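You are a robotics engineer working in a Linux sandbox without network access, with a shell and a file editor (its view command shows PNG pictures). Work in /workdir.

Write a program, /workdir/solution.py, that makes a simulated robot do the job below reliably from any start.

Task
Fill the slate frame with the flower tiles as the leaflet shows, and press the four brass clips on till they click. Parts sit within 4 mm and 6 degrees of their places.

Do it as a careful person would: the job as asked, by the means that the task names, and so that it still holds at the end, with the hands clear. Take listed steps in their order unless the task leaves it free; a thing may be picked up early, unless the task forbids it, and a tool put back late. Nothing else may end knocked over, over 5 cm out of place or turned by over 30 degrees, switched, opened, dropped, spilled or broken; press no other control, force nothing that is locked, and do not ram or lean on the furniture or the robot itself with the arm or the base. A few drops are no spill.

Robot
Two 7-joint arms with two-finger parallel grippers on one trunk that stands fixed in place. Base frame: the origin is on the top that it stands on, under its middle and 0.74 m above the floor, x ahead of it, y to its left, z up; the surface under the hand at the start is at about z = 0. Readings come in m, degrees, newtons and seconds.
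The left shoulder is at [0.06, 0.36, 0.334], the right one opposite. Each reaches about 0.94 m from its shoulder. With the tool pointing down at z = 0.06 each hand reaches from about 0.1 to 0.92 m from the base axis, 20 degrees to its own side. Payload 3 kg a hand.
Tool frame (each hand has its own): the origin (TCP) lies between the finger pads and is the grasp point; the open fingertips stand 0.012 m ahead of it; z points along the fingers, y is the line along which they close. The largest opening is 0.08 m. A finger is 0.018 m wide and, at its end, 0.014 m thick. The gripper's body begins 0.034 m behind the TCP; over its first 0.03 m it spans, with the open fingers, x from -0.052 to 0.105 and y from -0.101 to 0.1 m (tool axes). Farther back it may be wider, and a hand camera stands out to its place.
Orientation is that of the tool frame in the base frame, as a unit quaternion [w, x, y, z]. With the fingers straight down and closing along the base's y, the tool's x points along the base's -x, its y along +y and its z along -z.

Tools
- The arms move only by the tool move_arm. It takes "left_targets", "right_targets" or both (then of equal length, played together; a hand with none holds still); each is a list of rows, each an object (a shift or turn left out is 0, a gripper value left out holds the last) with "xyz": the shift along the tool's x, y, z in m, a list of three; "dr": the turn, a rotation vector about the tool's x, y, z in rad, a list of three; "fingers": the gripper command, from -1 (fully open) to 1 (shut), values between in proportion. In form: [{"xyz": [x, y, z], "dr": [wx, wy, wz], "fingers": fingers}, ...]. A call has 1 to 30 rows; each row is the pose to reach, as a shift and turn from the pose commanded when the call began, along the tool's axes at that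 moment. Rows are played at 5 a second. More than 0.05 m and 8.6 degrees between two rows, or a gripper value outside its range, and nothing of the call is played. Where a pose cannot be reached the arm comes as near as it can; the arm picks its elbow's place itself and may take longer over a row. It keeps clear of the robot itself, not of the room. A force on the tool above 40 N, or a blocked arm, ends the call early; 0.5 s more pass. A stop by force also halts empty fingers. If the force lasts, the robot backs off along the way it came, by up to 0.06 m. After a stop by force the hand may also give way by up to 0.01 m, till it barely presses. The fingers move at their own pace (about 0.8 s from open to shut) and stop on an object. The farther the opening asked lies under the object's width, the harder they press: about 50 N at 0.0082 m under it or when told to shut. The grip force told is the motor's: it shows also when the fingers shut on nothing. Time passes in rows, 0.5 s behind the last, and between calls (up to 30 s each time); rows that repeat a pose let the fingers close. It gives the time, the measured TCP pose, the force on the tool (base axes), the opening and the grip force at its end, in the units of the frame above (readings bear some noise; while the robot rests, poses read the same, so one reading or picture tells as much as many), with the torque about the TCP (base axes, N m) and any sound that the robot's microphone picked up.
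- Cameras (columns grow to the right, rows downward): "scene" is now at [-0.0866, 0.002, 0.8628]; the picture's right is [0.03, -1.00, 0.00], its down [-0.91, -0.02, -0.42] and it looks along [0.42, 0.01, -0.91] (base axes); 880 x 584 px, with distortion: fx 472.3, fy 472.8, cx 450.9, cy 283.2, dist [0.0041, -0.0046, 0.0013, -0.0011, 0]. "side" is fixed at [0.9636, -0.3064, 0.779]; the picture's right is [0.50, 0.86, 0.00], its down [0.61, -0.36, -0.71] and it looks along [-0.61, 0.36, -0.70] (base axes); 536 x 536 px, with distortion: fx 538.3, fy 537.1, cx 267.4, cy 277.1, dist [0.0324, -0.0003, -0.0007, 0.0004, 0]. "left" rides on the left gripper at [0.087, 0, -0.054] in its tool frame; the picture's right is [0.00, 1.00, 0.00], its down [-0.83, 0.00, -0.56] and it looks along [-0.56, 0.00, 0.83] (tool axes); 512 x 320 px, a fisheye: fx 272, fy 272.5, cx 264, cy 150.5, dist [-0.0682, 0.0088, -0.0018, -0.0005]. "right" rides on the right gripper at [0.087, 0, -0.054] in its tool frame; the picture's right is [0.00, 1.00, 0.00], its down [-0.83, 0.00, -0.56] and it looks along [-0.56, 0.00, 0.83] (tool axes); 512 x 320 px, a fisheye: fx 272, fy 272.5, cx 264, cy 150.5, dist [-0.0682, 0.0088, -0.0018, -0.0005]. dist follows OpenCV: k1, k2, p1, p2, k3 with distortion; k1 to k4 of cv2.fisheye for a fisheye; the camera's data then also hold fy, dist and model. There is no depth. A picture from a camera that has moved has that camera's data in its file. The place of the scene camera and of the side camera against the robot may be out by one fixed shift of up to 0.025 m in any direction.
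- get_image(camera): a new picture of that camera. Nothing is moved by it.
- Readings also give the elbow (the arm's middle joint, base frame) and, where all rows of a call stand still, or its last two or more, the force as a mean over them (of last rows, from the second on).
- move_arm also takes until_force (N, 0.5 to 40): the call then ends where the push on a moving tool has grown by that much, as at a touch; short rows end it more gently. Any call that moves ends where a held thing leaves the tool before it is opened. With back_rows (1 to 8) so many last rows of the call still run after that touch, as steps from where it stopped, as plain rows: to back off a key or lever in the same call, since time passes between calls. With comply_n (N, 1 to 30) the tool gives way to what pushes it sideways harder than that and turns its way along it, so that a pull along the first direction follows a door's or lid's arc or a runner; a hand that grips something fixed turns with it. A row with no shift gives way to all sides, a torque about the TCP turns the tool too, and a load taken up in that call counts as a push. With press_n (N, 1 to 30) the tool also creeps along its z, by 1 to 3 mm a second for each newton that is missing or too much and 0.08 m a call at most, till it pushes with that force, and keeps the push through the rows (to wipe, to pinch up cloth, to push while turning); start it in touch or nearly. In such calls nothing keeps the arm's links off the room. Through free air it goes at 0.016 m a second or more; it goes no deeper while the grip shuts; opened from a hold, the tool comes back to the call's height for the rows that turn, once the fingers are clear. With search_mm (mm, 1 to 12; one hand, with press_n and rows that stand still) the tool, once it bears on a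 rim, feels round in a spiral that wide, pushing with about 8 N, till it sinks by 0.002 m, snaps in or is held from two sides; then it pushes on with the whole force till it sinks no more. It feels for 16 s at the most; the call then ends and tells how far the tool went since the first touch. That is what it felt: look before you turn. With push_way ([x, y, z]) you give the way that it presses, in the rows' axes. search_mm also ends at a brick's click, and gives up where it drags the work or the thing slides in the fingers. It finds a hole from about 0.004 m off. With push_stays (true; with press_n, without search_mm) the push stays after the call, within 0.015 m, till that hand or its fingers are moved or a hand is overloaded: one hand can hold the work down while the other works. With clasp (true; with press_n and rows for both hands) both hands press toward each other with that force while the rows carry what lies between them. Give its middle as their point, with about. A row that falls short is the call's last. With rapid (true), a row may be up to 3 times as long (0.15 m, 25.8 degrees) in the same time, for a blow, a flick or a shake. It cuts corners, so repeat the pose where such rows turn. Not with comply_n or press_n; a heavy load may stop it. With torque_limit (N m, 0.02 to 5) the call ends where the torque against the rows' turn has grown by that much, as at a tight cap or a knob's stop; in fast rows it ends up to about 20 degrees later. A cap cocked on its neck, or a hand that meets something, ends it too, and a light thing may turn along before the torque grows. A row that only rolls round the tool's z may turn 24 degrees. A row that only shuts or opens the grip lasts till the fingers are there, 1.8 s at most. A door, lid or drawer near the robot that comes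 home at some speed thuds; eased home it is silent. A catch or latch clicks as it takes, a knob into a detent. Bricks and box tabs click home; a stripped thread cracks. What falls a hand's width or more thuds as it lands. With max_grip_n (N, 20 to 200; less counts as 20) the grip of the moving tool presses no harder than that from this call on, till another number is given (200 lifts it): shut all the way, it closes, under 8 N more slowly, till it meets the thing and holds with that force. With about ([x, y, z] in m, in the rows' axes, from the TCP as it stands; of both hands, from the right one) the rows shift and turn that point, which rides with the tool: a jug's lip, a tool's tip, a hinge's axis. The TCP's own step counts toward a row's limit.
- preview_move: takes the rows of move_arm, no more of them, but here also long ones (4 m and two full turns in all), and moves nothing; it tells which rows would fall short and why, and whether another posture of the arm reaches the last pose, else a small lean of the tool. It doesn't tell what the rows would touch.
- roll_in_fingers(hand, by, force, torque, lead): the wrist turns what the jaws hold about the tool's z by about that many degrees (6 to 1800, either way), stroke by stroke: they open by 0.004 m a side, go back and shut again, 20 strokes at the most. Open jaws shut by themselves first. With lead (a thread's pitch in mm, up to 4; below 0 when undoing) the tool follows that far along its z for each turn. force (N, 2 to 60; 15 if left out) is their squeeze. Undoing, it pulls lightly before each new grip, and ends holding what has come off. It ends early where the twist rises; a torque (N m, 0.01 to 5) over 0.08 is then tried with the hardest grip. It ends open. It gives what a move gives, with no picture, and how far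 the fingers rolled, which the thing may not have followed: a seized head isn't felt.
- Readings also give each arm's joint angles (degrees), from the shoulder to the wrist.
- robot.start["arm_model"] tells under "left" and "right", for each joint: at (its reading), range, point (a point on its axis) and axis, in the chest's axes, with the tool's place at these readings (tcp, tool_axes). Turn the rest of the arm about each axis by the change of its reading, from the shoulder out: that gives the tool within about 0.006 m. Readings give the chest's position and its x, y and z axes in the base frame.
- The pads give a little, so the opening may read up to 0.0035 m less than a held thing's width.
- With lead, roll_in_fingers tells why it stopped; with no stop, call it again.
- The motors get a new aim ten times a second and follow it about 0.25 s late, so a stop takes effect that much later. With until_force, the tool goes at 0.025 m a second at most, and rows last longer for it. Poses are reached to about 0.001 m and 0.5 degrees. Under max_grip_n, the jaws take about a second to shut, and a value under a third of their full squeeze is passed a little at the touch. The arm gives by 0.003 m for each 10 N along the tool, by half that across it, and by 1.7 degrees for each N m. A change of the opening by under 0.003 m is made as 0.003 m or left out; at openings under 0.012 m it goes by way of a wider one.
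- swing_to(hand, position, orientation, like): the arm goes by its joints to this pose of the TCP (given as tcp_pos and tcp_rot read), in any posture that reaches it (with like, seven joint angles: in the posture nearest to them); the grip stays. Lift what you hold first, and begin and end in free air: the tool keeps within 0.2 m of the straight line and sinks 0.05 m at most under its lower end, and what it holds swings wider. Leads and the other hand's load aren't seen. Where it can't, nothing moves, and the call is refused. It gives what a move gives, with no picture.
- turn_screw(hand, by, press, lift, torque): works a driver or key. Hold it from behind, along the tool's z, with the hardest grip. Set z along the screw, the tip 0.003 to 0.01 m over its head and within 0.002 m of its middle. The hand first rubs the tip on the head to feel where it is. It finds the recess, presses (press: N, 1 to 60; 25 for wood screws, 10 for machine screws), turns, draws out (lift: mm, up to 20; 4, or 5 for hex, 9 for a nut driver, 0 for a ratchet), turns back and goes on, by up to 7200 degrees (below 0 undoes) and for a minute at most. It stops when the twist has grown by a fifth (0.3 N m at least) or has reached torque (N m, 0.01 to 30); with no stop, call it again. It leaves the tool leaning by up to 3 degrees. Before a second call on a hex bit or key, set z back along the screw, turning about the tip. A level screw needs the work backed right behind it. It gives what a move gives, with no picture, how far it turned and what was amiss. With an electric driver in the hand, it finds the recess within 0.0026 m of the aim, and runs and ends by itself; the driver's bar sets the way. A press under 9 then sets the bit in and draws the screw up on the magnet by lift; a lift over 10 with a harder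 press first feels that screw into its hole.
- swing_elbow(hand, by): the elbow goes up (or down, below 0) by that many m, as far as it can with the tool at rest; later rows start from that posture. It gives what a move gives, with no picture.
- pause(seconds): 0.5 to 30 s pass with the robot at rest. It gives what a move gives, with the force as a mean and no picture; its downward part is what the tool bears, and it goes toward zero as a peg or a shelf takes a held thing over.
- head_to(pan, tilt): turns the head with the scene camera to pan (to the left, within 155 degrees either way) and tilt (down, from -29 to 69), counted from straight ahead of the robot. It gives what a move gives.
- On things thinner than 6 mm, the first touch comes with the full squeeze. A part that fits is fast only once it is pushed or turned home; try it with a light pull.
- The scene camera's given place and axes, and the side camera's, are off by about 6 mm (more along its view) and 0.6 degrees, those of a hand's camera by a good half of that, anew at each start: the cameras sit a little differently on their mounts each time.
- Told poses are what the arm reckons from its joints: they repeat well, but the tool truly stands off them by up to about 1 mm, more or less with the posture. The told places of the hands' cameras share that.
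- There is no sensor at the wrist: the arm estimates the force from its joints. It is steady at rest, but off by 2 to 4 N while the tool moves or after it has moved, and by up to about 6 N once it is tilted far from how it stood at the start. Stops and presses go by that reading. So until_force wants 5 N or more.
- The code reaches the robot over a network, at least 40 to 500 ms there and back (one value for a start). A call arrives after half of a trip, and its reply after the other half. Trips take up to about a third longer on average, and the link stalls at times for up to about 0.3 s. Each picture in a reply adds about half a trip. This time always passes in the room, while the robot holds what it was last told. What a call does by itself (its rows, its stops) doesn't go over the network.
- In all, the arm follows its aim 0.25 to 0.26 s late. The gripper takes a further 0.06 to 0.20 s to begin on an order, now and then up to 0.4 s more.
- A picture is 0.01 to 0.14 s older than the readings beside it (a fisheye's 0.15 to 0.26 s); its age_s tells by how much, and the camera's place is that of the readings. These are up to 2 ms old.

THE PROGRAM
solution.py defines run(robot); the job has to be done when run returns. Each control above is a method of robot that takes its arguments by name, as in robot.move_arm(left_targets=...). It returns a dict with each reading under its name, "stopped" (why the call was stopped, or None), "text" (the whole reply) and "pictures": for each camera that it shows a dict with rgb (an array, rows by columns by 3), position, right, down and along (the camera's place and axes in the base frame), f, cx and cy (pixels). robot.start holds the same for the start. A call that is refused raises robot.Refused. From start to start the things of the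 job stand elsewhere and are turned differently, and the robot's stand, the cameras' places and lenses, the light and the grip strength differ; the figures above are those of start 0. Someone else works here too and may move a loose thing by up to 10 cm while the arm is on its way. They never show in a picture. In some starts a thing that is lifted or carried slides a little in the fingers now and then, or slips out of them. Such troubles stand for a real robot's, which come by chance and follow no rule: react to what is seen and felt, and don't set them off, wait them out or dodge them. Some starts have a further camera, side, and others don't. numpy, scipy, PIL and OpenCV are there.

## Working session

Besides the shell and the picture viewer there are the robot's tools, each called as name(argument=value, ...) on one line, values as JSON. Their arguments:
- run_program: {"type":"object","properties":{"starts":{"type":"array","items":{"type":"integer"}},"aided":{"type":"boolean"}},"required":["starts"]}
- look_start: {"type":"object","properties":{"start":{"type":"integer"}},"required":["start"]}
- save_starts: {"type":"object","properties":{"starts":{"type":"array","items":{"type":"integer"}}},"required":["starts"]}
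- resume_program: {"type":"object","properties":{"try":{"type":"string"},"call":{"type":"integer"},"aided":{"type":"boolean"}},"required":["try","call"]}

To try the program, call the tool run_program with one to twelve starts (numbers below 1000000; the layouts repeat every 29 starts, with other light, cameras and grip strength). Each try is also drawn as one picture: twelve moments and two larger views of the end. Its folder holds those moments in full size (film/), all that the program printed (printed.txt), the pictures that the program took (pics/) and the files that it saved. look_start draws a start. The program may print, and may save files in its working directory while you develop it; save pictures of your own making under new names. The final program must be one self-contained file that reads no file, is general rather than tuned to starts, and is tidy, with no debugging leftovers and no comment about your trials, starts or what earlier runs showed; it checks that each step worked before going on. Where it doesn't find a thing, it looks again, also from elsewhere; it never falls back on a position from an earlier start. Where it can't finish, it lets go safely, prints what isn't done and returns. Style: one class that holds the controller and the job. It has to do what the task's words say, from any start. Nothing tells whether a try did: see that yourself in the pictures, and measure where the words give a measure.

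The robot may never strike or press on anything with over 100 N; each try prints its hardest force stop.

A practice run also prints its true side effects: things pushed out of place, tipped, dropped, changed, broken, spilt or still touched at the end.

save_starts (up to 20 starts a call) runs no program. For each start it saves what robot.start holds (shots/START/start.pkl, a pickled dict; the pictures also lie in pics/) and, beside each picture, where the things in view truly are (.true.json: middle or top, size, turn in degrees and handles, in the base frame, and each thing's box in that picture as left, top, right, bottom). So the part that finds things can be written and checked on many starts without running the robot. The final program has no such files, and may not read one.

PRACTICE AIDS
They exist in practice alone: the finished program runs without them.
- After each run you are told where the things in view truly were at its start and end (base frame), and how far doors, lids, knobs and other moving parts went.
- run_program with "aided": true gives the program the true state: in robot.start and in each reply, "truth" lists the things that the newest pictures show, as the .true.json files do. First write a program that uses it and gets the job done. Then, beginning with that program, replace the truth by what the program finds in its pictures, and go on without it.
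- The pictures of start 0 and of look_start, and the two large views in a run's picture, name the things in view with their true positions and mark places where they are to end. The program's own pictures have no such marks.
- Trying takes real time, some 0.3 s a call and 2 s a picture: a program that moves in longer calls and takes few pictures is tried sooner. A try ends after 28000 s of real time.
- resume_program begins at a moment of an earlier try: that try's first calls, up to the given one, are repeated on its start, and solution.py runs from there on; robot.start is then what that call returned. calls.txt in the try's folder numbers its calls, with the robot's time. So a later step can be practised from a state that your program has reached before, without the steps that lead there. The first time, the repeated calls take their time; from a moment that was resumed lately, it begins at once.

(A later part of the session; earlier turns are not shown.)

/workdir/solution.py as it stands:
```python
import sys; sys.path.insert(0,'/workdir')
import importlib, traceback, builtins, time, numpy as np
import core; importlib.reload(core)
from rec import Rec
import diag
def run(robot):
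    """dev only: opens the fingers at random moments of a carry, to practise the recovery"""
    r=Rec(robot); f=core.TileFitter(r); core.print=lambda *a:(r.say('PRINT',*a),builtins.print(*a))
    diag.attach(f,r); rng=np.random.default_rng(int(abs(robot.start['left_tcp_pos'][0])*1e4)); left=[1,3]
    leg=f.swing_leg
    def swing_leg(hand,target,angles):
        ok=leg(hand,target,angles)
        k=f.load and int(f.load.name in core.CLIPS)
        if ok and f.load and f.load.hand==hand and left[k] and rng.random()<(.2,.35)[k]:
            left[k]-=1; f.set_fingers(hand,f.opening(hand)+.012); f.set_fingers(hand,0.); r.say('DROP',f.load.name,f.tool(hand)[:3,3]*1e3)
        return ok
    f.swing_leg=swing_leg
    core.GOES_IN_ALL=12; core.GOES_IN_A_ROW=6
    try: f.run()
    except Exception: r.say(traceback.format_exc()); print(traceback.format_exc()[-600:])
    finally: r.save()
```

View /workdir/v/a.png

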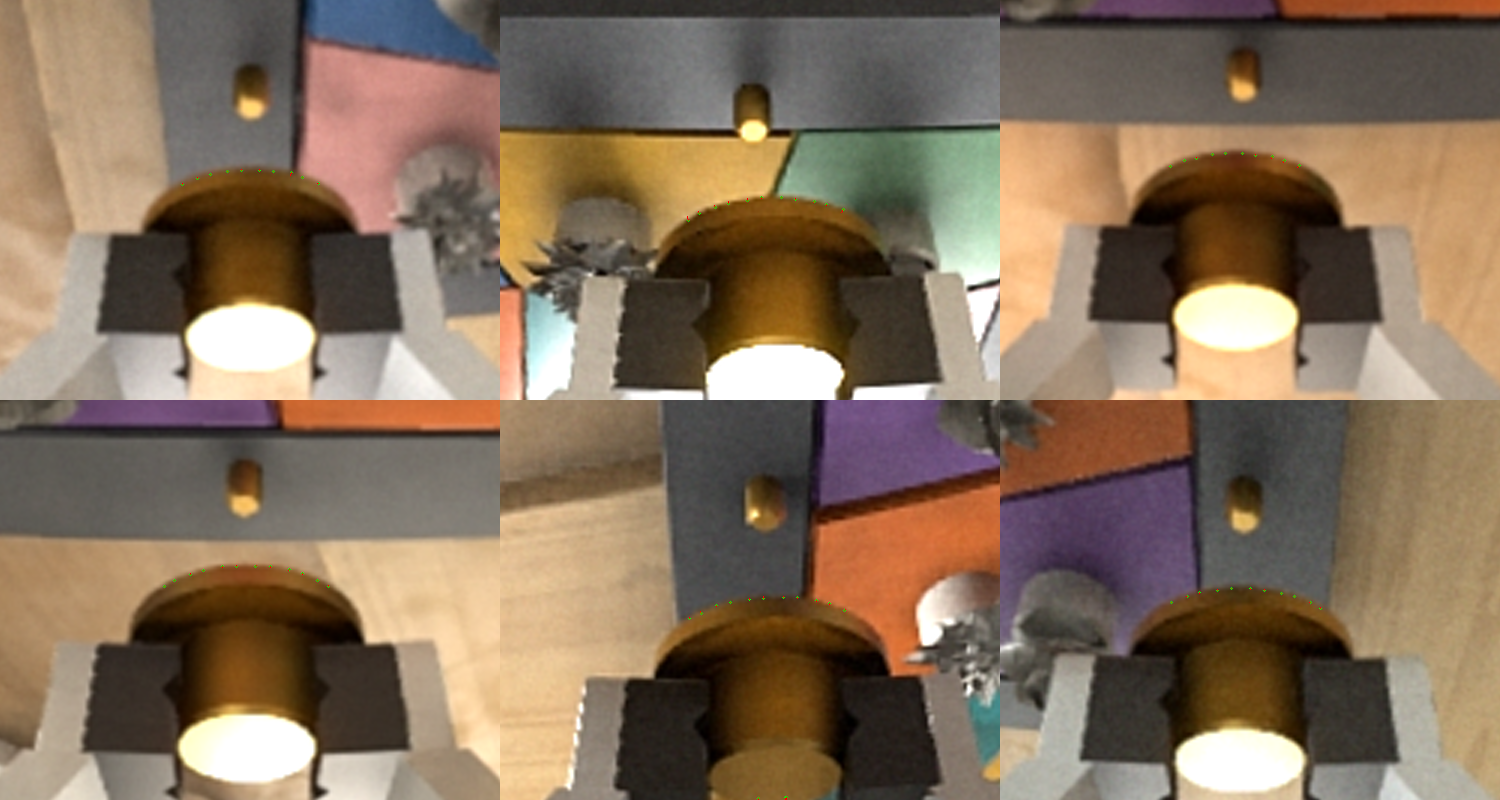

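```bash
cd /workdir && ls && wc -l src/*.py && cat final.sh build.sh
```

```text
__pycache__
bench.py
build.sh
cal.pkl
cases
core.py
core_016.py
core_025.py
core_031.py
cr.pkl
dbg.py
dev.py
diag.py
dropper.py
e1.py
e10.py
e11.py
e12.py
e2.py
e3.py
e4.py
e5.py
e6.py
e7.py
e8.py
e9.py
ed.py
ex.py
f1.txt
f2.txt
fake.py
final.sh
final_027.py
flecks.pkl
g1.py
g2.py
g3.py
g4.py
g5.py
g6.py
g7.py
g8.py
hard.pkl
kin.py
lib.py
mv.py
oracle.pkl
pics
rec.py
replay.py
runs
s1.py
s2.py
s3.py
s4.py
s5.py
s6.py
s7.py
shots
show.py
sm.py
snap.py
solution.py
src
src_026
src_031
src_034
start0
sv.py
swings.pkl
t1.py
t2.py
t3.py
t4.py
t5.py
t6.py
t7.py
tiles.pkl
tk.py
toppler.py
tr.sh
u1.py
u2.py
u3.py
u4.py
u5.py
u6.py
u7.py
u8.py
u9.py
v
vis.py
w1.py
w2.py
w3.py
w4.py
w5.py
w6.py
w7.py
wrapper.py
x1.py
x2.py
x3.py
x4.py
x5.py
x6.py
x7.py
x8.py
x9.py
y1.py
y2.py
y3.py
y4.py
y5.py
z1.py
z2.py
z3.py
z4.py
z5.py
z6.py
z7.py
z8.py
z9.py
  256 src/a_head.py
  229 src/b_vision.py
  122 src/bb_find.py
  111 src/c_arm.py
  221 src/d_control.py
  205 src/e_look.py
  489 src/f_job.py
 1633 total
#!/bin/sh
cd /workdir && ./build.sh && grep -v 'self.robot.say' core.py > solution.py && python3 -c "import solution" && wc -l solution.py
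#!/bin/sh
export LC_ALL=C; cd /workdir && cat src/[a-z]*_*.py > core.py && python3 -c "import core"
```

```bash
cd /workdir && cat src/a_head.py src/b_vision.py
```

```text
"""Fill the slate frame with the eight flower tiles and press the four brass clips on.

Poses are 4 x 4 matrices in the base frame. A part's own origin lies on its underside: under the
knob of a tile, under the middle of a clip or of the frame. Lengths are in metres.
"""
from collections import Counter, defaultdict
from contextlib import suppress
from itertools import islice, product
from types import SimpleNamespace

import cv2
import numpy as np
from numpy.linalg import inv as inverse
from scipy.spatial.distance import cdist
from scipy.spatial.transform import Rotation

HANDS = ("left", "right")

# The leaflet's view from above: where the joints between the tiles meet, in the frame's axes.
TOP_NODES = [(-.112, .056), (-.063, .056), (.008, .056), (.050, .056), (.112, .056)]
MID_NODES = [(-.112, -.009), (-.049, .008), (-.006, -.008), (.063, .007), (.112, -.002)]
LOW_NODES = [(-.112, -.056), (-.064, -.056), (.011, -.056), (.049, -.056), (.112, -.056)]
ROWS = ((("red", "teal", "orange", "purple"), MID_NODES, TOP_NODES),
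        (("green", "yellow", "blue", "pink"), LOW_NODES, MID_NODES))
CELLS = {name: np.array([low[i], low[i + 1], top[i + 1], top[i]])
         for names, low, top in ROWS for i, name in enumerate(names)}
TILE_ORDER = ("teal", "red", "purple", "orange", "yellow", "green", "pink", "blue")
PINS = np.array([(-.056, .064), (.056, .064), (-.056, -.064), (.056, -.064)])
CLIPS = tuple(f"clip {number}" for number in range(1, len(PINS) + 1))
# Dark flecks of the slate's floor, which tell the frame's two ends apart.
FLECKS = .001 * np.array([(-9, 30), (85, -1), (-28, -27), (-84, 16), (-11, 10), (-28, -10),
                          (-68, 9), (4, 0), (33, 15), (28, 0), (76, 30), (-25, 8)])

FRAME_HALF, RECESS_HALF = np.array([.134, .080]), np.array([.112, .056])
FLOOR, RIM, PIN_TOP, PIN_RADIUS, FRICTION_RADIUS = .016, .024, .033, .003, .085
TILE_PLAY, TILE_THICK, TILE_HEIGHT = .00045, .008, .032
KNOB_RADIUS, FLOWER_RADIUS = .009, .014
BRIM_RADIUS, BRIM_THICK, HAT_RADIUS, CLIP_HEIGHT = .015, .003, .008, .016

# The corners of each part's outer wall as (outward, up), and the edge points to take per side.
SECTIONS = {"frame": (np.array([(0, 0), (0, RIM - .0004), (-.0004, RIM)]), 44),
            "pin": (np.array([(0, RIM), (0, PIN_TOP - .0014), (-.001, PIN_TOP)]), 1),
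            "tile": (np.array([(-.002, 0), (0, .002), (0, TILE_THICK - .001), (-.001, TILE_THICK)]), 24),
            "clip": (np.array([(0, 0), (0, BRIM_THICK), (HAT_RADIUS - BRIM_RADIUS, CLIP_HEIGHT - .001),
                               (HAT_RADIUS - BRIM_RADIUS - .001, CLIP_HEIGHT)]), 2)}
# Discs as (radius, height) that make up what stands on a part.
GRIPS = {"frame": [],
         "tile": [(KNOB_RADIUS, z) for z in (.008, .012, .016, .020)]
         + [(FLOWER_RADIUS, z) for z in (.023, .027, .031)],
         "clip": [(HAT_RADIUS, z) for z in (.004, .008, .012, CLIP_HEIGHT)]}

# Each surface's log(R/G), log(G/B) less the wood's, from washed out by glare to full.
TINTS = {"wood": ((-.02, -.08), (.04, .07)), "grey": ((-.16, -.28), (-.13, -.23)),
         "red": ((.45, -.24), (.72, -.20)), "pink": ((.02, -.26), (.20, -.20)),
         "orange": ((.30, .03), (.47, .42)), "yellow": ((.04, .24), (.14, .62)),
         "teal": ((-.60, -.27), (-1.03, -.25)), "green": ((-.30, -.11), (-.42, -.05)),
         "blue": ((-.35, -.48), (-.57, -.62)), "purple": ((.03, -.55), (.15, -.73))}
TINTS["clip"], USUAL_WOOD = TINTS["yellow"], np.array([.22, .33])

# The board reaches at least BOARD_DEPTH from the leaflet's foot toward the robot.
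BOARD_TOP, BOARD_DEPTH, MAP_HEIGHT = .012, .345, .02
# The hands keep in front of a plane that leans back less than the leaflet does, or above its top.
LEAFLET_SLOPE, LEAFLET_TOP = .42, .29
SURFACES = (0., BOARD_TOP, BOARD_TOP + FLOOR, BOARD_TOP + RIM)
# Nearer than this to an arm's foot, neither hand can work upright.
ELBOW_ROOM = .195
# The camera post as capsules (end, end, radius).
POST = (((0, 0, 0), (0, 0, .03), .052), ((0, 0, .085), (.048, 0, .085), .03), ((0, 0, .1), (-.087, 0, .86), .025))

# A clip that has fallen may be cocked on the board's edge or on the frame, lie on its side or stand
# on its head: its tilt, the height of its origin over the board, and in how many directions to try that.
CLIP_RESTS = ((36, -.003, 12), (24, RIM + .006, 8), (117, .0145, 18), (117, RIM + .0145, 18),
              (180, CLIP_HEIGHT, 1), (180, RIM + CLIP_HEIGHT, 1))

FULL_OPENING, SHUT, FINGER_TIP = .080, .001, .012
# How the parts are taken: the grasp point's height, the width in the grip, the openings to approach
# and to let go, and the leans and the room with which they are set down. A toppled clip is set down
# with the tool leaning far, so that it falls upright.
TILE_GRIP = SimpleNamespace(height=.024, widths=(.016, .032), approach=.044, release=.036, leans=(-24, 52), room=.025)
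CLIP_GRIP = SimpleNamespace(height=.0165, widths=(.012, .019), approach=.029, release=.025, leans=(-24, 52), room=.025)
TOPPLED_GRIP = SimpleNamespace(height=.004, widths=(.012, .033), approach=.042, release=.04, leans=(48, 48), room=.12)
# The tool's headings and its leans, these in groups with the best first.
YAWS = range(0, 360, 15)
LEANS = ((0, 12, -12), (24, -24), (36, -36, 44), (50, 55, 58, 61, 64, 67, 70))
RIGHTING_LEANS = (-12, -18, -24)
HOVER, CARRY_HEIGHT, TOUCH = .065, .072, 9
# So many goes at a part before the next ones get their turn, and so many at any step in all.
GOES_IN_A_ROW, GOES_IN_ALL = 7, 21
SWELL, NOISE, GRAZE, ARM_ERROR = .6, 1.2, .3, .0004
UP = np.array([0., 0., 1.])


# ---------------------------------------------------------------------------------- geometry

def turn(vector):
    """The rotation matrix of a rotation vector."""
    return cv2.Rodrigues(np.asarray(vector, float))[0]


def pose(position=(0, 0, 0), rotation=None):
    result = np.eye(4)
    result[:3, 3] = position
    if rotation is not None:
        result[:3, :3] = rotation
    return result


def level(position, yaw=0.):
    """An upright pose, turned by yaw degrees."""
    return pose(position, turn(UP * np.radians(yaw)))


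def pointing(yaw, lean=0.):
    """The tool's axes: fingers down, camera facing yaw, fingertips leaning toward the camera."""
    return turn(UP * np.radians(yaw)) @ turn([0, np.radians(lean), 0]) @ np.diag([-1., 1., -1.])


def spun(start, way):
    """A pose turned about its own z till its x points as nearly as it can along a way."""
    x, y, _ = way @ start[:3, :3]
    return start @ level((0, 0, 0), np.degrees(np.arctan2(y, x)))


def raised(start, height):
    return pose(UP * height) @ start


def backed(tool, distance):
    return tool @ pose(-UP * distance)


def apply(transform, points):
    return np.asarray(points) @ transform[:3, :3].T + transform[:3, 3]


def nudged(start, step):
    """A pose after a shift and a turn (six numbers) in its own axes."""
    return start @ pose(step[:3], turn(step[3:]))


def difference(start, end):
    """The six numbers that nudge start to end."""
    change = inverse(start) @ end
    return np.r_[change[:3, 3], Rotation.from_matrix(change[:3, :3]).as_rotvec()]


def yaw_of(transform):
    return np.degrees(np.arctan2(transform[1, 0], transform[0, 0]))


def heading(tool):
    """The yaw that a hand's camera faces."""
    return np.degrees(np.arctan2(-tool[0, 1], tool[1, 1]))


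def tilt_of(transform):
    return np.degrees(np.arccos(np.clip(transform[2, 2], -1, 1)))


def is_flat(place):
    return tilt_of(place) < .01


def apart(a, b):
    """The horizontal distance between two poses."""
    return np.linalg.norm(a[:2, 3] - b[:2, 3])


def side_normals(polygon):
    """The outward normals of a counter-clockwise polygon's sides."""
    sides = np.roll(polygon, -1, 0) - polygon
    return np.c_[sides[:, 1], -sides[:, 0]] / np.linalg.norm(sides, axis=1)[:, None]


def shrunk(polygon, by):
    normals = side_normals(polygon)
    levels = (normals * polygon).sum(1) - by
    return np.array([np.linalg.solve(normals[[i - 1, i]], levels[[i - 1, i]])
                     for i in range(len(polygon))])


def outside(polygon, points):
    """How far points lie outside a convex polygon; below zero inside."""
    normals = side_normals(polygon)
    return (np.asarray(points)[..., :2] @ normals.T - (normals * polygon).sum(1)).max(-1)


def rectangle(half):
    return half * np.array([(-1, -1), (1, -1), (1, 1), (-1, 1)])


def circle(radius, count):
    angles = np.arange(count) * 2 * np.pi / count
    return radius * np.c_[np.cos(angles), np.sin(angles)]


def at_height(points, z):
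    return np.c_[points, np.full(len(points), z)]


def centroid(polygon):
    moments = cv2.moments(polygon.astype(np.float32))
    return np.array([moments["m10"], moments["m01"]]) / moments["m00"]


def segment_distance(points, start, end):
    way = np.subtract(end, start)
    share = np.clip((points - start) @ way / (way @ way), 0, 1)
    return np.linalg.norm(points - start - share[:, None] * way, axis=1)


def dragged(frame, pin, shift):
    """The frame's pose after one of its pins is pulled a short way; the frame trails behind the pin."""
    lever = frame[:2, :2] @ pin
    angle = np.linalg.det([lever, shift]) / (lever @ lever + FRICTION_RADIUS ** 2)
    return level([*(frame[:2, 3] + lever + shift), BOARD_TOP], yaw_of(frame) + np.degrees(angle)) @ pose([*-pin, 0])


def kind_of(name):
    return name.split()[0]


def grip_of(name, place=pose()):
    return TILE_GRIP if name in CELLS else CLIP_GRIP if tilt_of(place) < 90 else TOPPLED_GRIP


def grasp(name, place, yaw, lean):
    """The tool's pose on a part. Yaw and lean count from the part's axes, or from level ones if it has toppled.

    A toppled clip, and a part at which the tool leans far, are taken with the tips of the fingers.
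    """
    grip = grip_of(name, place)
    middle = place @ pose(UP * grip.height)
    if grip is TOPPLED_GRIP:
        middle = level(middle[:3, 3], heading(place))
    return backed(middle @ pose(rotation=pointing(yaw, lean)), .006 * (lean > 40 or grip is TOPPLED_GRIP))


def body_of(kind):
    """The corners of a part's body, without a tile's knob or the frame's pins."""
    thick = {"frame": RIM, "clip": BRIM_THICK}.get(kind, TILE_THICK)
    return np.vstack([at_height(OUTLINES[kind], z) for z in (0, thick)]
                     + [at_height(circle(HAT_RADIUS, 12), CLIP_HEIGHT)] * (kind == "clip"))


def lifted(tool, load=()):
    """Where a tool goes to have its fingers and the balls of its load above everything on the board."""
    tool = backed(tool, .04 * np.hypot(*tool[:2, 2]))
    lowest = min([tool[2, 3] - TILE_GRIP.height] + [apply(tool, ball[:3])[2] - ball[3] for ball in load])
    return raised(tool, max(0., CARRY_HEIGHT - lowest))


KNOBS = {name: centroid(cell) for name, cell in CELLS.items()}
OUTLINES = {name: shrunk(cell, TILE_PLAY) - KNOBS[name] for name, cell in CELLS.items()}
OUTLINES["frame"] = rectangle(FRAME_HALF)
OUTLINES["clip"] = circle(BRIM_RADIUS, 24)


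# ---------------------------------------------------------------------------------- pictures

def camera_pose(picture):
    left, _, right = np.linalg.svd(np.array([picture[key] for key in ("right", "down", "along")]).T)
    return pose(picture["position"], left @ right)


def make_view(hand, picture, told_mount, mount_error, opening):
    """A hand camera's picture with its corrected pose and a mask of what the gripper covers."""
    told = camera_pose(picture)
    rgb = picture["rgb"].astype(np.float32)
    view = SimpleNamespace(
        hand=hand, rgb=rgb, camera=nudged(told, mount_error),
        tool=told @ inverse(told_mount), focal=np.array([picture["f"], picture["fy"]]),
        centre=np.array([picture["cx"], picture["cy"]]), lens=np.r_[picture["dist"][::-1], 1.])
    view.covered = gripper_mask(view, opening)
    return view


def project(view, points, camera=None):
    """The pixels at which the fisheye shows points."""
    camera = view.camera if camera is None else camera
    local = (points - camera[:3, 3]) @ camera[:3, :3]
    radius = np.hypot(local[..., 0], local[..., 1]) + 1e-12
    angle = np.minimum(np.arctan2(radius, local[..., 2]), 1.5)
    scale = angle * np.polyval(view.lens, angle ** 2) / radius
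    return local[..., :2] * scale[..., None] * view.focal + view.centre


def slant(view, place):
    """The tangent of the angle between the plumb line and the line of sight to a place."""
    return apart(view.camera, place) / (view.camera[2, 3] - place[2, 3])


def sample(image, pixels, method=cv2.INTER_LINEAR, beyond=0):
    pixels = pixels.astype(np.float32)
    return cv2.remap(image, pixels[..., 0], pixels[..., 1], method, borderValue=beyond)


def is_covered(view, pixels):
    found = sample(view.covered, pixels.reshape(-1, 1, 2) if pixels.ndim < 3 else pixels,
                   cv2.INTER_NEAREST, beyond=1)
    return found.reshape(pixels.shape[:-1]) > 0


def gripper_mask(view, opening, margin=.003):
    mask = np.zeros(view.rgb.shape[:2], np.uint8)
    for side in (-1, 1):
        for back, front, half, thick in ((-.008, FINGER_TIP, .009, .014), (-.034, -.008, .011, .028)):
            block = [(x, side * (opening / 2 + y), z) for x in (-half - margin, half + margin)
                     for y in np.linspace(-margin, thick + margin, 4)
                     for z in np.linspace(back - margin, front + margin, 4)]
            pixels = project(view, apply(view.tool, block)).astype(np.int32)
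            cv2.fillConvexPoly(mask, cv2.convexHull(pixels), 1)
    across = np.linspace(-.11, .11, 21)
    body = [(.022, y, -.031) for y in across] + [(.022, y, -.08) for y in across[::-1]]
    cv2.fillPoly(mask, [project(view, apply(view.tool, body)).astype(np.int32)], 1)
    rows, columns = np.indices(mask.shape)
    mask[np.hypot(*((np.dstack([columns, rows]) - view.centre) / view.focal).T).T > .97] = 1
    mask[:3] = mask[-3:] = mask[:, :3] = mask[:, -3:] = 1
    return mask


def chroma(logs):
    return np.stack([logs[..., 0] - logs[..., 1], logs[..., 1] - logs[..., 2]], -1)


# ---------------------------------------------------------------------------------- exact poses

def prism_contour(corners, section, count, eye, glazed=False, hemmed=()):
    """Points on an upright prism's outline as seen from eye, their normals, and how vague they are.

    The normals point outward where the eye is above them. Of hemmed sides only the top edge shows. A glazed wall that is seen flatly mirrors its
    surroundings, so that the edge may show anywhere on it.
    """
    normals = side_normals(corners)
    ahead = ((eye[:2] - corners) * normals).sum(1)
    outermost = section[np.arctan2(section[:, 0] - ahead[:, None], np.abs(eye[2] - section[:, 1])).argmax(1)]
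    mirrors = (ahead > 0) & (ahead < GRAZE * eye[2]) & glazed
    outermost[mirrors] = section[1:3].mean(0)
    vague = mirrors * ahead / eye[2] * TILE_THICK / 2
    outermost[list(hemmed)], vague[list(hemmed)] = section[-2], 0
    shares = .07 + .86 * (np.arange(count)[:, None] + .5) / count
    points = [at_height(a + (b - a) * shares + normal * out, z)
              for a, b, normal, (out, z) in zip(corners, np.roll(corners, -1, 0), normals, outermost)]
    normals = normals * np.sign(eye[2] - outermost[:, 1:])
    return np.vstack(points), at_height(np.repeat(normals, count, 0), 0.), np.repeat(vague, count)


def contour(name, eye, hemmed):
    """Like prism_contour for a whole part; also tells which points belong to the frame's pins."""
    prisms = [prism_contour(OUTLINES[name], *SECTIONS.get(name, SECTIONS["tile"]), eye, name in CELLS, hemmed)]
    if name == "frame":
        prisms += [prism_contour(circle(PIN_RADIUS, 12) + pin, *SECTIONS["pin"], eye) for pin in PINS]
    points, normals, vague = (np.concatenate(column) for column in zip(*prisms))
    return points, normals, vague, np.arange(len(points)) >= len(prisms[0][0])


def behind_grip(name, place, points, eye):
    """Which points a tile's knob and flower, or a clip's hat, hide from the eye."""
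    points, eye = apply(inverse(place), points), apply(inverse(place), eye)
    hidden = np.zeros(len(points), bool)
    for radius, z in GRIPS.get(name, GRIPS["tile"]):
        share = (z - points[:, 2]) / (eye[2] - points[:, 2])
        crossing = points[:, :2] + share[:, None] * (eye[:2] - points[:, :2])
        hidden |= (share > 0) & (np.linalg.norm(crossing, axis=1) < radius + .0015)
    return hidden


def hidden_by(parts, points, eye):
    """Which points are hidden by tiles and clips, given as pairs of name and pose."""
    hidden = np.zeros(len(points), bool)
    for name, place in parts:
        local, local_eye = apply(inverse(place), points), apply(inverse(place), eye)
        for z in (0., BRIM_THICK if name == "clip" else TILE_THICK):
            share = (z - local[:, 2]) / (local_eye[2] - local[:, 2])
            crossing = local + share[:, None] * (local_eye - local)
            hidden |= (z - local[:, 2] > .0025) & (outside(OUTLINES[name], crossing) < .002)
        hidden |= behind_grip(name, place, points, eye)
    return hidden


def frame_contrast(profiles, on_pin):
    """The contrast along colour profiles that run from the slate to wood, or from a pin to the slate."""
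    red, green, blue = np.moveaxis((profiles + 12) ** 2, 2, 0)
    bright = red + green
    slate = np.median(np.where(on_pin, bright[:, -1] / blue[:, -1], bright[:, 0] / blue[:, 0]))
    warmth = (bright - .9 * slate * blue) / bright.mean(1)[:, None]
    warmth[on_pin] *= -(bright.mean(1)[:, None] / bright)[on_pin] ** .8
    return (warmth[:, 4:] - warmth[:, :-4]) / .12


def part_contrast(profiles, name):
    """The contrast along colour profiles that run out of a part, and how well it suits the part's edge.

    Inside an edge lies the part's own colour, and outside that colour doesn't come back, as it
    does behind a glint.
    """
    tint = chroma(np.log(profiles + 12))
    within = tint[:, :tint.shape[1] // 2 - 2].reshape(-1, 2)
    purest = np.argsort(np.linalg.norm(within - USUAL_WOOD - TINTS[name][1], axis=1))[:len(within) // 2]
    foreign = np.linalg.norm(tint - np.median(within[purest], 0), axis=2)
    beyond = np.minimum.accumulate(foreign[:, ::-1], 1)[:, ::-1]
    inner, outer = foreign[:, :-4], foreign[:, 4:]
    suits = (outer > inner) / (1 + (inner / .6) ** 2) * ((beyond[:, 4:] + .02) / (outer + .02)) ** 2
    return np.linalg.norm(tint[:, 4:] - tint[:, :-4], axis=2) / .05, suits


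def find_edges(view, name, place, camera, reach, others, hemmed):
    """Where the picture shows the part's edges, within reach (pixels) of where they're expected."""
    eye = camera[:3, 3]
    local, normals, vague, on_pin = contour(name, apply(inverse(place), eye), hemmed)
    points = apply(place, local)
    pixels = project(view, points, camera)
    seen = ~(is_covered(view, pixels) | (name in CELLS and behind_grip(name, place, points, eye))
             | hidden_by(others, points, eye) | (on_pin & (reach > 5)))
    if not seen.any():
        return None
    along = project(view, apply(place, local + 1e-4 * np.cross(UP, normals)), camera) - pixels
    along /= np.linalg.norm(along, axis=1)[:, None]
    across = np.c_[-along[:, 1], along[:, 0]]
    offsets = np.arange(-reach - 2, reach + 2.1, .5)
    lines = pixels[seen, None] + offsets[:, None] * across[seen, None]
    profiles = np.maximum(sum(sample(view.rgb, lines + shift * along[seen, None], cv2.INTER_CUBIC)
                              for shift in (-1, 0, 1)) / 3, 0)
    if name == "frame":
        contrast = frame_contrast(profiles, on_pin[seen])
        suits = np.ones_like(contrast)
    else:
        contrast, suits = part_contrast(profiles, name)
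    before, peak, after, offsets = contrast[:, :-2], contrast[:, 1:-1], contrast[:, 2:], offsets[3:-3]
    score = ((peak > 1) & (peak >= before) & (peak >= after)) * peak * suits[:, 1:-1] * np.exp(-.5 * (offsets / reach) ** 2)
    shifts = offsets + .25 * (before - after) / np.minimum(before - 2 * peak + after, -1e-6)
    shift, sharp = shifts[np.arange(len(score)), score.argmax(1)], score.max(1) > 0
    found = np.flatnonzero(seen)[sharp]
    vague = vague[found] * view.focal[0] / np.linalg.norm(points[found] - eye, axis=1)
    return SimpleNamespace(view=view, expected=(seen & ~on_pin).sum(), local=local[found], across=across[found],
                           on_pin=on_pin[found], noise=np.hypot(1, 3 * vague),
                           pixels=pixels[found] + shift[sharp, None] * across[found])


def fit(views, name, guess, spread, reaches=(6, 3, 2, 2), others=(), hemmed=(), pivot=None, mount_spread=(0,) * 6):
    """The pose that lays a part's edges on those in the pictures.

    It may differ from the guess by about spread: shifts and turns in the axes of the pivot, or in
    the part's own. Fitted along are the swell of outlines by blur, the arm's small error in each of
    several views, and with a mount_spread the camera's place on the hand. The result also tells
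    which share of the expected edge points was met (support), and how uncertain the pose is (doubt).
    """
    spread = np.r_[spread, mount_spread, SWELL, SWELL * (name == "frame"),
                   np.full(3 * len(views), ARM_ERROR * (len(views) > 1))]
    free = np.flatnonzero(spread)
    step, doubt, support, edges = np.zeros(len(spread)), spread.copy(), 0., {}
    pivot = guess if pivot is None else pivot
    offset = inverse(pivot) @ guess

    def posed(trial):
        return nudged(pivot, trial[:6]) @ offset

    def camera(trial, i):
        return pose(trial[14 + 3 * i:17 + 3 * i]) @ nudged(views[i].camera, trial[6:12])

    def misfit(trial):
        place = posed(trial)
        return np.concatenate([
            (((project(e.view, apply(place, e.local), camera(trial, i)) - e.pixels) * e.across).sum(1)
             + trial[12 + e.on_pin]) / e.noise for i, e in edges.items()])

    for reach in reaches:
        edges = {i: find_edges(view, name, posed(step), camera(step, i), reach, others, hemmed)
                 for i, view in enumerate(views)}
        edges = {i: e for i, e in edges.items() if e}
        if sum(len(e.local) for e in edges.values()) < 6:
            support = 0.
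            break
        for _ in range(4):
            errors = misfit(step)
            slopes = np.array([misfit(step + 1e-3 * unit) - errors for unit in np.diag(spread)[free]]).T / 1e-3
            weights = 1 / (1 + (errors / max(.6, reach / 5)) ** 2) / NOISE ** 2
            normal = slopes.T @ (slopes * weights[:, None]) + np.eye(len(free))
            step[free] -= spread[free] * np.linalg.solve(
                normal, slopes.T @ (weights * errors) + step[free] / spread[free])
        met = (np.abs(misfit(step)) < 1.2) & ~np.concatenate([e.on_pin for e in edges.values()])
        support = met.sum() / max(sum(e.expected for e in edges.values()), 1)
        doubt[free] = spread[free] * np.sqrt(np.diag(np.linalg.inv(normal)))
    return SimpleNamespace(pose=posed(step), mount=step[6:12], support=support, doubt=doubt[:6],
                           edges=edges, step=step)
```

```bash
cd /workdir && cat src/bb_find.py src/c_arm.py
```

```text
# ---------------------------------------------------------------------------------- finding parts

def top_view(view, size=560):
    """The picture laid flat on the plane of the tiles' tops, out to 50 degrees from the plumb line."""
    eye = view.camera[:3, 3]
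    step = 2.4 * (eye[2] - MAP_HEIGHT) / size
    places = eye[:2] + step * (np.dstack(np.indices((size, size))) - size / 2)
    pixels = project(view, np.dstack([places, np.full((size, size), MAP_HEIGHT)]))
    seen = ~is_covered(view, pixels) & (np.linalg.norm(places - eye[:2], axis=2) < step * (size / 2 - 2))
    logs = np.log(sample(cv2.GaussianBlur(view.rgb, (0, 0), .8), pixels) + 12)
    return SimpleNamespace(eye=eye, step=step, places=places, seen=seen, tint=chroma(logs), shade=logs.mean(2))


def wood_tint(flat):
    """The tint of the board, which fills most of what lies under the camera."""
    near = flat.seen & (np.linalg.norm(flat.places - flat.eye[:2], axis=2) < .4 * flat.eye[2])
    tints = flat.tint[near]
    return np.median(tints[tints.sum(1) > np.percentile(tints.sum(1), 80) - .2], 0)


def surfaces(flat, wood):
    """A mask for each surface in a top view."""
    tints = flat.tint[flat.seen] - wood
    nearest = np.full(flat.seen.shape, -1)
    nearest[flat.seen] = np.argmin([segment_distance(tints, *np.float32(ends)) for ends in TINTS.values()], 0)
    masks = {name: nearest == list(TINTS.values()).index(ends) for name, ends in TINTS.items()}
    bright = flat.shade - np.median(flat.shade[masks["wood"]] if masks["wood"].any() else flat.shade)
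    masks["frame"], masks["paper"] = masks["grey"] & (bright < -.3), masks["grey"] & (bright > -.15)
    return masks


def morph(flat, mask, operation, width):
    size = 2 * int(width / flat.step / 2) + 1
    return cv2.morphologyEx(mask.astype(np.uint8), operation, cv2.getStructuringElement(cv2.MORPH_ELLIPSE, (size, size)))


def resting_ways(name):
    """The ways in which a part may lie: rotations, heights of its origin, and how unusual each is."""
    if name == "clip":
        rests = [((0, 0), z, .02 * abs(z - BOARD_TOP)) for z in SURFACES]
        rests += [(np.radians(tilt) * way, BOARD_TOP + z, .0005) for tilt, z, count in CLIP_RESTS for way in circle(1, count)]
    elif name == "frame":
        rests = [((0, 0), BOARD_TOP, 0.)] + [(.13 * way, BOARD_TOP, .001) for way in circle(1, 4)]
    else:
        rests = [((0, 0), z, .02 * abs(z - BOARD_TOP)) for z in SURFACES]
        rests += [(tilt * way, z, .002 * tilt) for tilt, z in ((.18, .007), (.36, .011)) for way in circle(1, 12)]
    yaws = {"clip": [0], "frame": range(0, 180, 2)}.get(name, range(0, 360, 5))
    return [np.array(column) for column in zip(*(
        (turn([*tilt, 0]) @ turn(UP * np.radians(yaw)), z, odd) for tilt, z, odd in rests for yaw in yaws))]


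def likely_poses(name, flat, rim, sure):
    """Poses, best first and with their misfits, that explain how far a blob's rim reaches each way."""
    rotations, heights, odd = RESTS[name if name in RESTS else "tile"]
    ways = circle(1, 36)
    reach = rim @ ways.T
    valid = reach[sure].max(0, initial=-9) > reach.max(0) - flat.step / 2
    valid &= reach[~sure].max(0, initial=-9) < reach.max(0) - flat.step / 2
    if valid.sum() < 20:
        return []
    ways, reach, eye = ways[valid], reach.max(0)[valid], flat.eye
    scale = ((eye[2] - heights) / (eye[2] - MAP_HEIGHT))[:, None]
    origins = eye[:2] + ((rim.min(0) + rim.max(0)) / 2 - eye[:2]) * scale
    turned = body_of(name) @ rotations.transpose(0, 2, 1)
    solver = np.linalg.pinv(ways)
    for _ in range(3):
        shrink = (eye[2] - MAP_HEIGHT) / (eye[2] - heights[:, None] - turned[..., 2])
        shadow = eye[:2] + (turned[..., :2] + origins[:, None] - eye[:2]) * shrink[..., None]
        errors = reach + flat.step / 2 - (shadow @ ways.T).max(1)
        origins = origins + errors @ solver.T * scale
    errors -= np.clip(np.median(errors, 1), -flat.step, flat.step)[:, None]
    misfits = np.abs(errors).mean(1) + odd
    poses = []
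    for i in np.argsort(misfits)[:200]:
        place = pose([*origins[i], heights[i]], rotations[i])
        if all(np.linalg.norm(difference(place, other)[3:]) > .5 for other, _ in poses):
            poses.append((place, misfits[i]))
    return poses[:4]


def sightings(flat, masks, name):
    """Where a top view seems to show a part: for each blob its likely poses, best blob first."""
    area = cv2.contourArea(OUTLINES[name].astype(np.float32))
    mask = morph(flat, masks[name], cv2.MORPH_OPEN, .009 if name == "frame" else .004)
    versions = [mask, morph(flat, mask, cv2.MORPH_CLOSE, .04 if name == "frame" else .012)]
    unsure = morph(flat, ~flat.seen, cv2.MORPH_DILATE, 5 * flat.step) > 0
    found = []
    for version in versions:
        for outline in cv2.findContours(version, cv2.RETR_EXTERNAL, cv2.CHAIN_APPROX_NONE)[0]:
            if .45 < cv2.contourArea(cv2.convexHull(outline)) * flat.step ** 2 / area < 2.2:
                columns, rows = outline[:, 0].T
                found.append(likely_poses(name, flat, flat.places[rows, columns], ~unsure[rows, columns]))
    distinct = []
    for poses in sorted(filter(None, found), key=lambda poses: poses[0][1]):
        if all(apart(poses[0][0], other[0][0]) > .02 for other in distinct):
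            distinct.append(poses)
    return distinct


def leaflet_foot(flat, masks):
    """How far ahead the leaflet's foot is at each place where a top view shows it."""
    paper = morph(flat, morph(flat, masks["paper"], cv2.MORPH_CLOSE, .02), cv2.MORPH_OPEN, .035)
    paper &= flat.places[..., 0] > flat.eye[0] + .1
    nearest = flat.places[paper.argmax(0)[paper.any(0)], 0, 0]
    return flat.eye[0] + (nearest - flat.eye[0]) * flat.eye[2] / (flat.eye[2] - MAP_HEIGHT)


def fleck_contrast(view, frame):
    """How much darker the frame's floor is at its flecks than it would be the other way round."""
    spots = np.array([FLECKS, -FLECKS]).reshape(-1, 1, 2)
    shades = []
    for radii in ((.001, .002, .0025), (.0045, .0055, .0065)):
        points = spots + np.vstack([circle(radius, 16) for radius in radii])
        pixels = project(view, apply(frame, np.dstack([points, np.full(points.shape[:2], FLOOR)])))
        shades.append(np.log(sample(view.rgb, pixels).mean(2) + 1).mean(1))
    darker = np.clip(shades[1] - shades[0], -.03, .03) * ~is_covered(view, pixels).any(1)
    return darker[:len(FLECKS)].sum() - darker[len(FLECKS):].sum()


RESTS = {name: resting_ways(name) for name in ("frame", "tile", "clip")}


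# ---------------------------------------------------------------------------------- the arms

def make_arm(model, chest):
    axes = np.array(model["axis"])
    return SimpleNamespace(rest=np.radians(model["at"]), limits=np.radians(model["range"]),
                           points=np.array(model["point"]) + chest,
                           axes=axes / np.linalg.norm(axes, axis=1)[:, None],
                           tool=pose(np.array(model["tcp"]) + chest, np.array(model["tool_axes"]).T))


def forward(arm, angles):
    """The tool's pose, and a point and the direction of each joint's axis."""
    rotation, shift, points, axes = np.eye(3), np.zeros(3), [], []
    for point, axis, change in zip(arm.points, arm.axes, angles - arm.rest):
        points.append(rotation @ point + shift)
        axes.append(rotation @ axis)
        rotation = rotation @ turn(axis * change)
        shift = points[-1] - rotation @ point
    return pose(shift, rotation) @ arm.tool, np.array(points), np.array(axes)


def plain_posture(arm, target):
    """Joint angles with the arm bent in the upright plane through a tool pose, and the tool rolled like it."""
    way = target[:2, 3] - arm.points[0, :2]
    angles = np.radians([0., 10, 0, 130, 0, 40, 0])
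    angles[0] = np.arctan2(way[1], way[0]) * arm.axes[0, 2]
    roll = np.radians(yaw_of(inverse(forward(arm, angles)[0]) @ target)) * (arm.axes[6] @ arm.tool[:3, 2])
    middle = arm.limits[6].mean()
    angles[6] = (roll - middle + np.pi) % (2 * np.pi) - np.pi + middle
    return angles


def posture(arm, target, near=None):
    """Joint angles that reach a tool pose, or None: near some given ones, or else with the arm little twisted."""
    angles, twists = (plain_posture(arm, target), [2, 4]) if near is None else (near, [])
    for _ in range(25):
        tool, points, axes = forward(arm, angles)
        error = np.r_[target[:3, 3] - tool[:3, 3],
                      .3 * cv2.Rodrigues(target[:3, :3] @ tool[:3, :3].T)[0].ravel()]
        left, values, right = np.linalg.svd(np.vstack([np.cross(axes, tool[:3, 3] - points).T, .3 * axes.T]))
        step = right[:6].T @ (values / (values ** 2 + 1e-5) * (error @ left))
        idle = right[6]
        step -= idle * (idle[twists] @ (angles + step)[twists]) / (idle[twists] @ idle[twists] + .02)
        if np.linalg.norm(error) < 3e-4 and np.abs(step).max() < .02:
            return angles if joint_room(arm, angles) > .03 else None
        angles = angles + step * min(1, .4 / np.abs(step).max())
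    return None


def joint_room(arm, angles):
    return min((angles - arm.limits[:, 0]).min(), (arm.limits[:, 1] - angles).min())


def links(arm, angles):
    """The tool's pose and the arm's links as capsules (end, end, radius), from the wrist inward."""
    tool, points, axes = forward(arm, angles)
    shoulder, elbow, wrist = points[0], points[3], points[4]
    return tool, [(*apply(tool, [(0, 0, -.11), (0, 0, -.24)]), .055), (wrist, points[6], .06),
                  (elbow, wrist, .075), (elbow - .06 * axes[3], elbow + .06 * axes[3], .065),
                  (shoulder, elbow, .07), (shoulder - .065 * axes[1], shoulder + .065 * axes[1], .062),
                  *foot_of(arm)]


def foot_of(arm):
    foot = arm.points[0] * [1, 1, 0]
    return [(foot, foot + .25 * UP, .06), (foot, foot + .03 * UP, .07)]


def other_hand(hand):
    return HANDS[1 - HANDS.index(hand)]


def gripper_blocks(opening):
    """The gripper as boxes (least corner, greatest corner) in the tool's axes; the fingers come last."""
    half = opening / 2
    blocks = [((-.023, -.103, -.06), (.023, .103, -.034)), ((-.032, -.107, -.125), (.032, .107, -.06)),
              ((-.054, -.019, -.084), (0, .019, -.043)), ((0, -.017, -.105), (.116, .017, -.048))]
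    for side in (-1, 1):
        for x, thick, back, front in ((.011, .026, -.034, -.014), (.009, .019, -.014, 0), (.009, .014, 0, FINGER_TIP)):
            near, far = sorted((side * half, side * (half + thick)))
            blocks.append(((-x, near, back), (x, far, front)))
    return np.array(blocks)


def balls(start, end, radius, spacing=.02):
    """A capsule as rows of x, y, z and radius."""
    count = int(np.linalg.norm(np.subtract(end, start)) / spacing) + 2
    return np.c_[np.linspace(start, end, count), np.full(count, radius)]


def part_balls(name, place):
    """A part as rows of x, y, z and radius."""
    if name == "clip":
        local = np.array([(0, 0, .008, .011), (0, 0, -.003, BRIM_RADIUS)])
    elif name == "frame":
        rim = at_height(rectangle(FRAME_HALF - .006), RIM - .006)
        local = np.vstack([balls(rim[i - 1], rim[i], .007, .008) for i in range(4)]
                          + [(*pin, PIN_TOP - .003, .004) for pin in PINS])
    else:
        rim = at_height(shrunk(OUTLINES[name], .004), .004)
        local = np.vstack([balls(rim[i - 1], rim[i], .005, .01) for i in range(4)]
                          + [(0, 0, TILE_HEIGHT - .011, FLOWER_RADIUS)])
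    return np.c_[apply(place, local[:, :3]), local[:, 3]]


def block_distance(blocks, points):
    """Each point's distance from the nearest of some boxes."""
    beyond = np.maximum(blocks[:, :1] - points, points - blocks[:, 1:])
    return np.linalg.norm(np.maximum(beyond, 0), axis=2).min(0)
```

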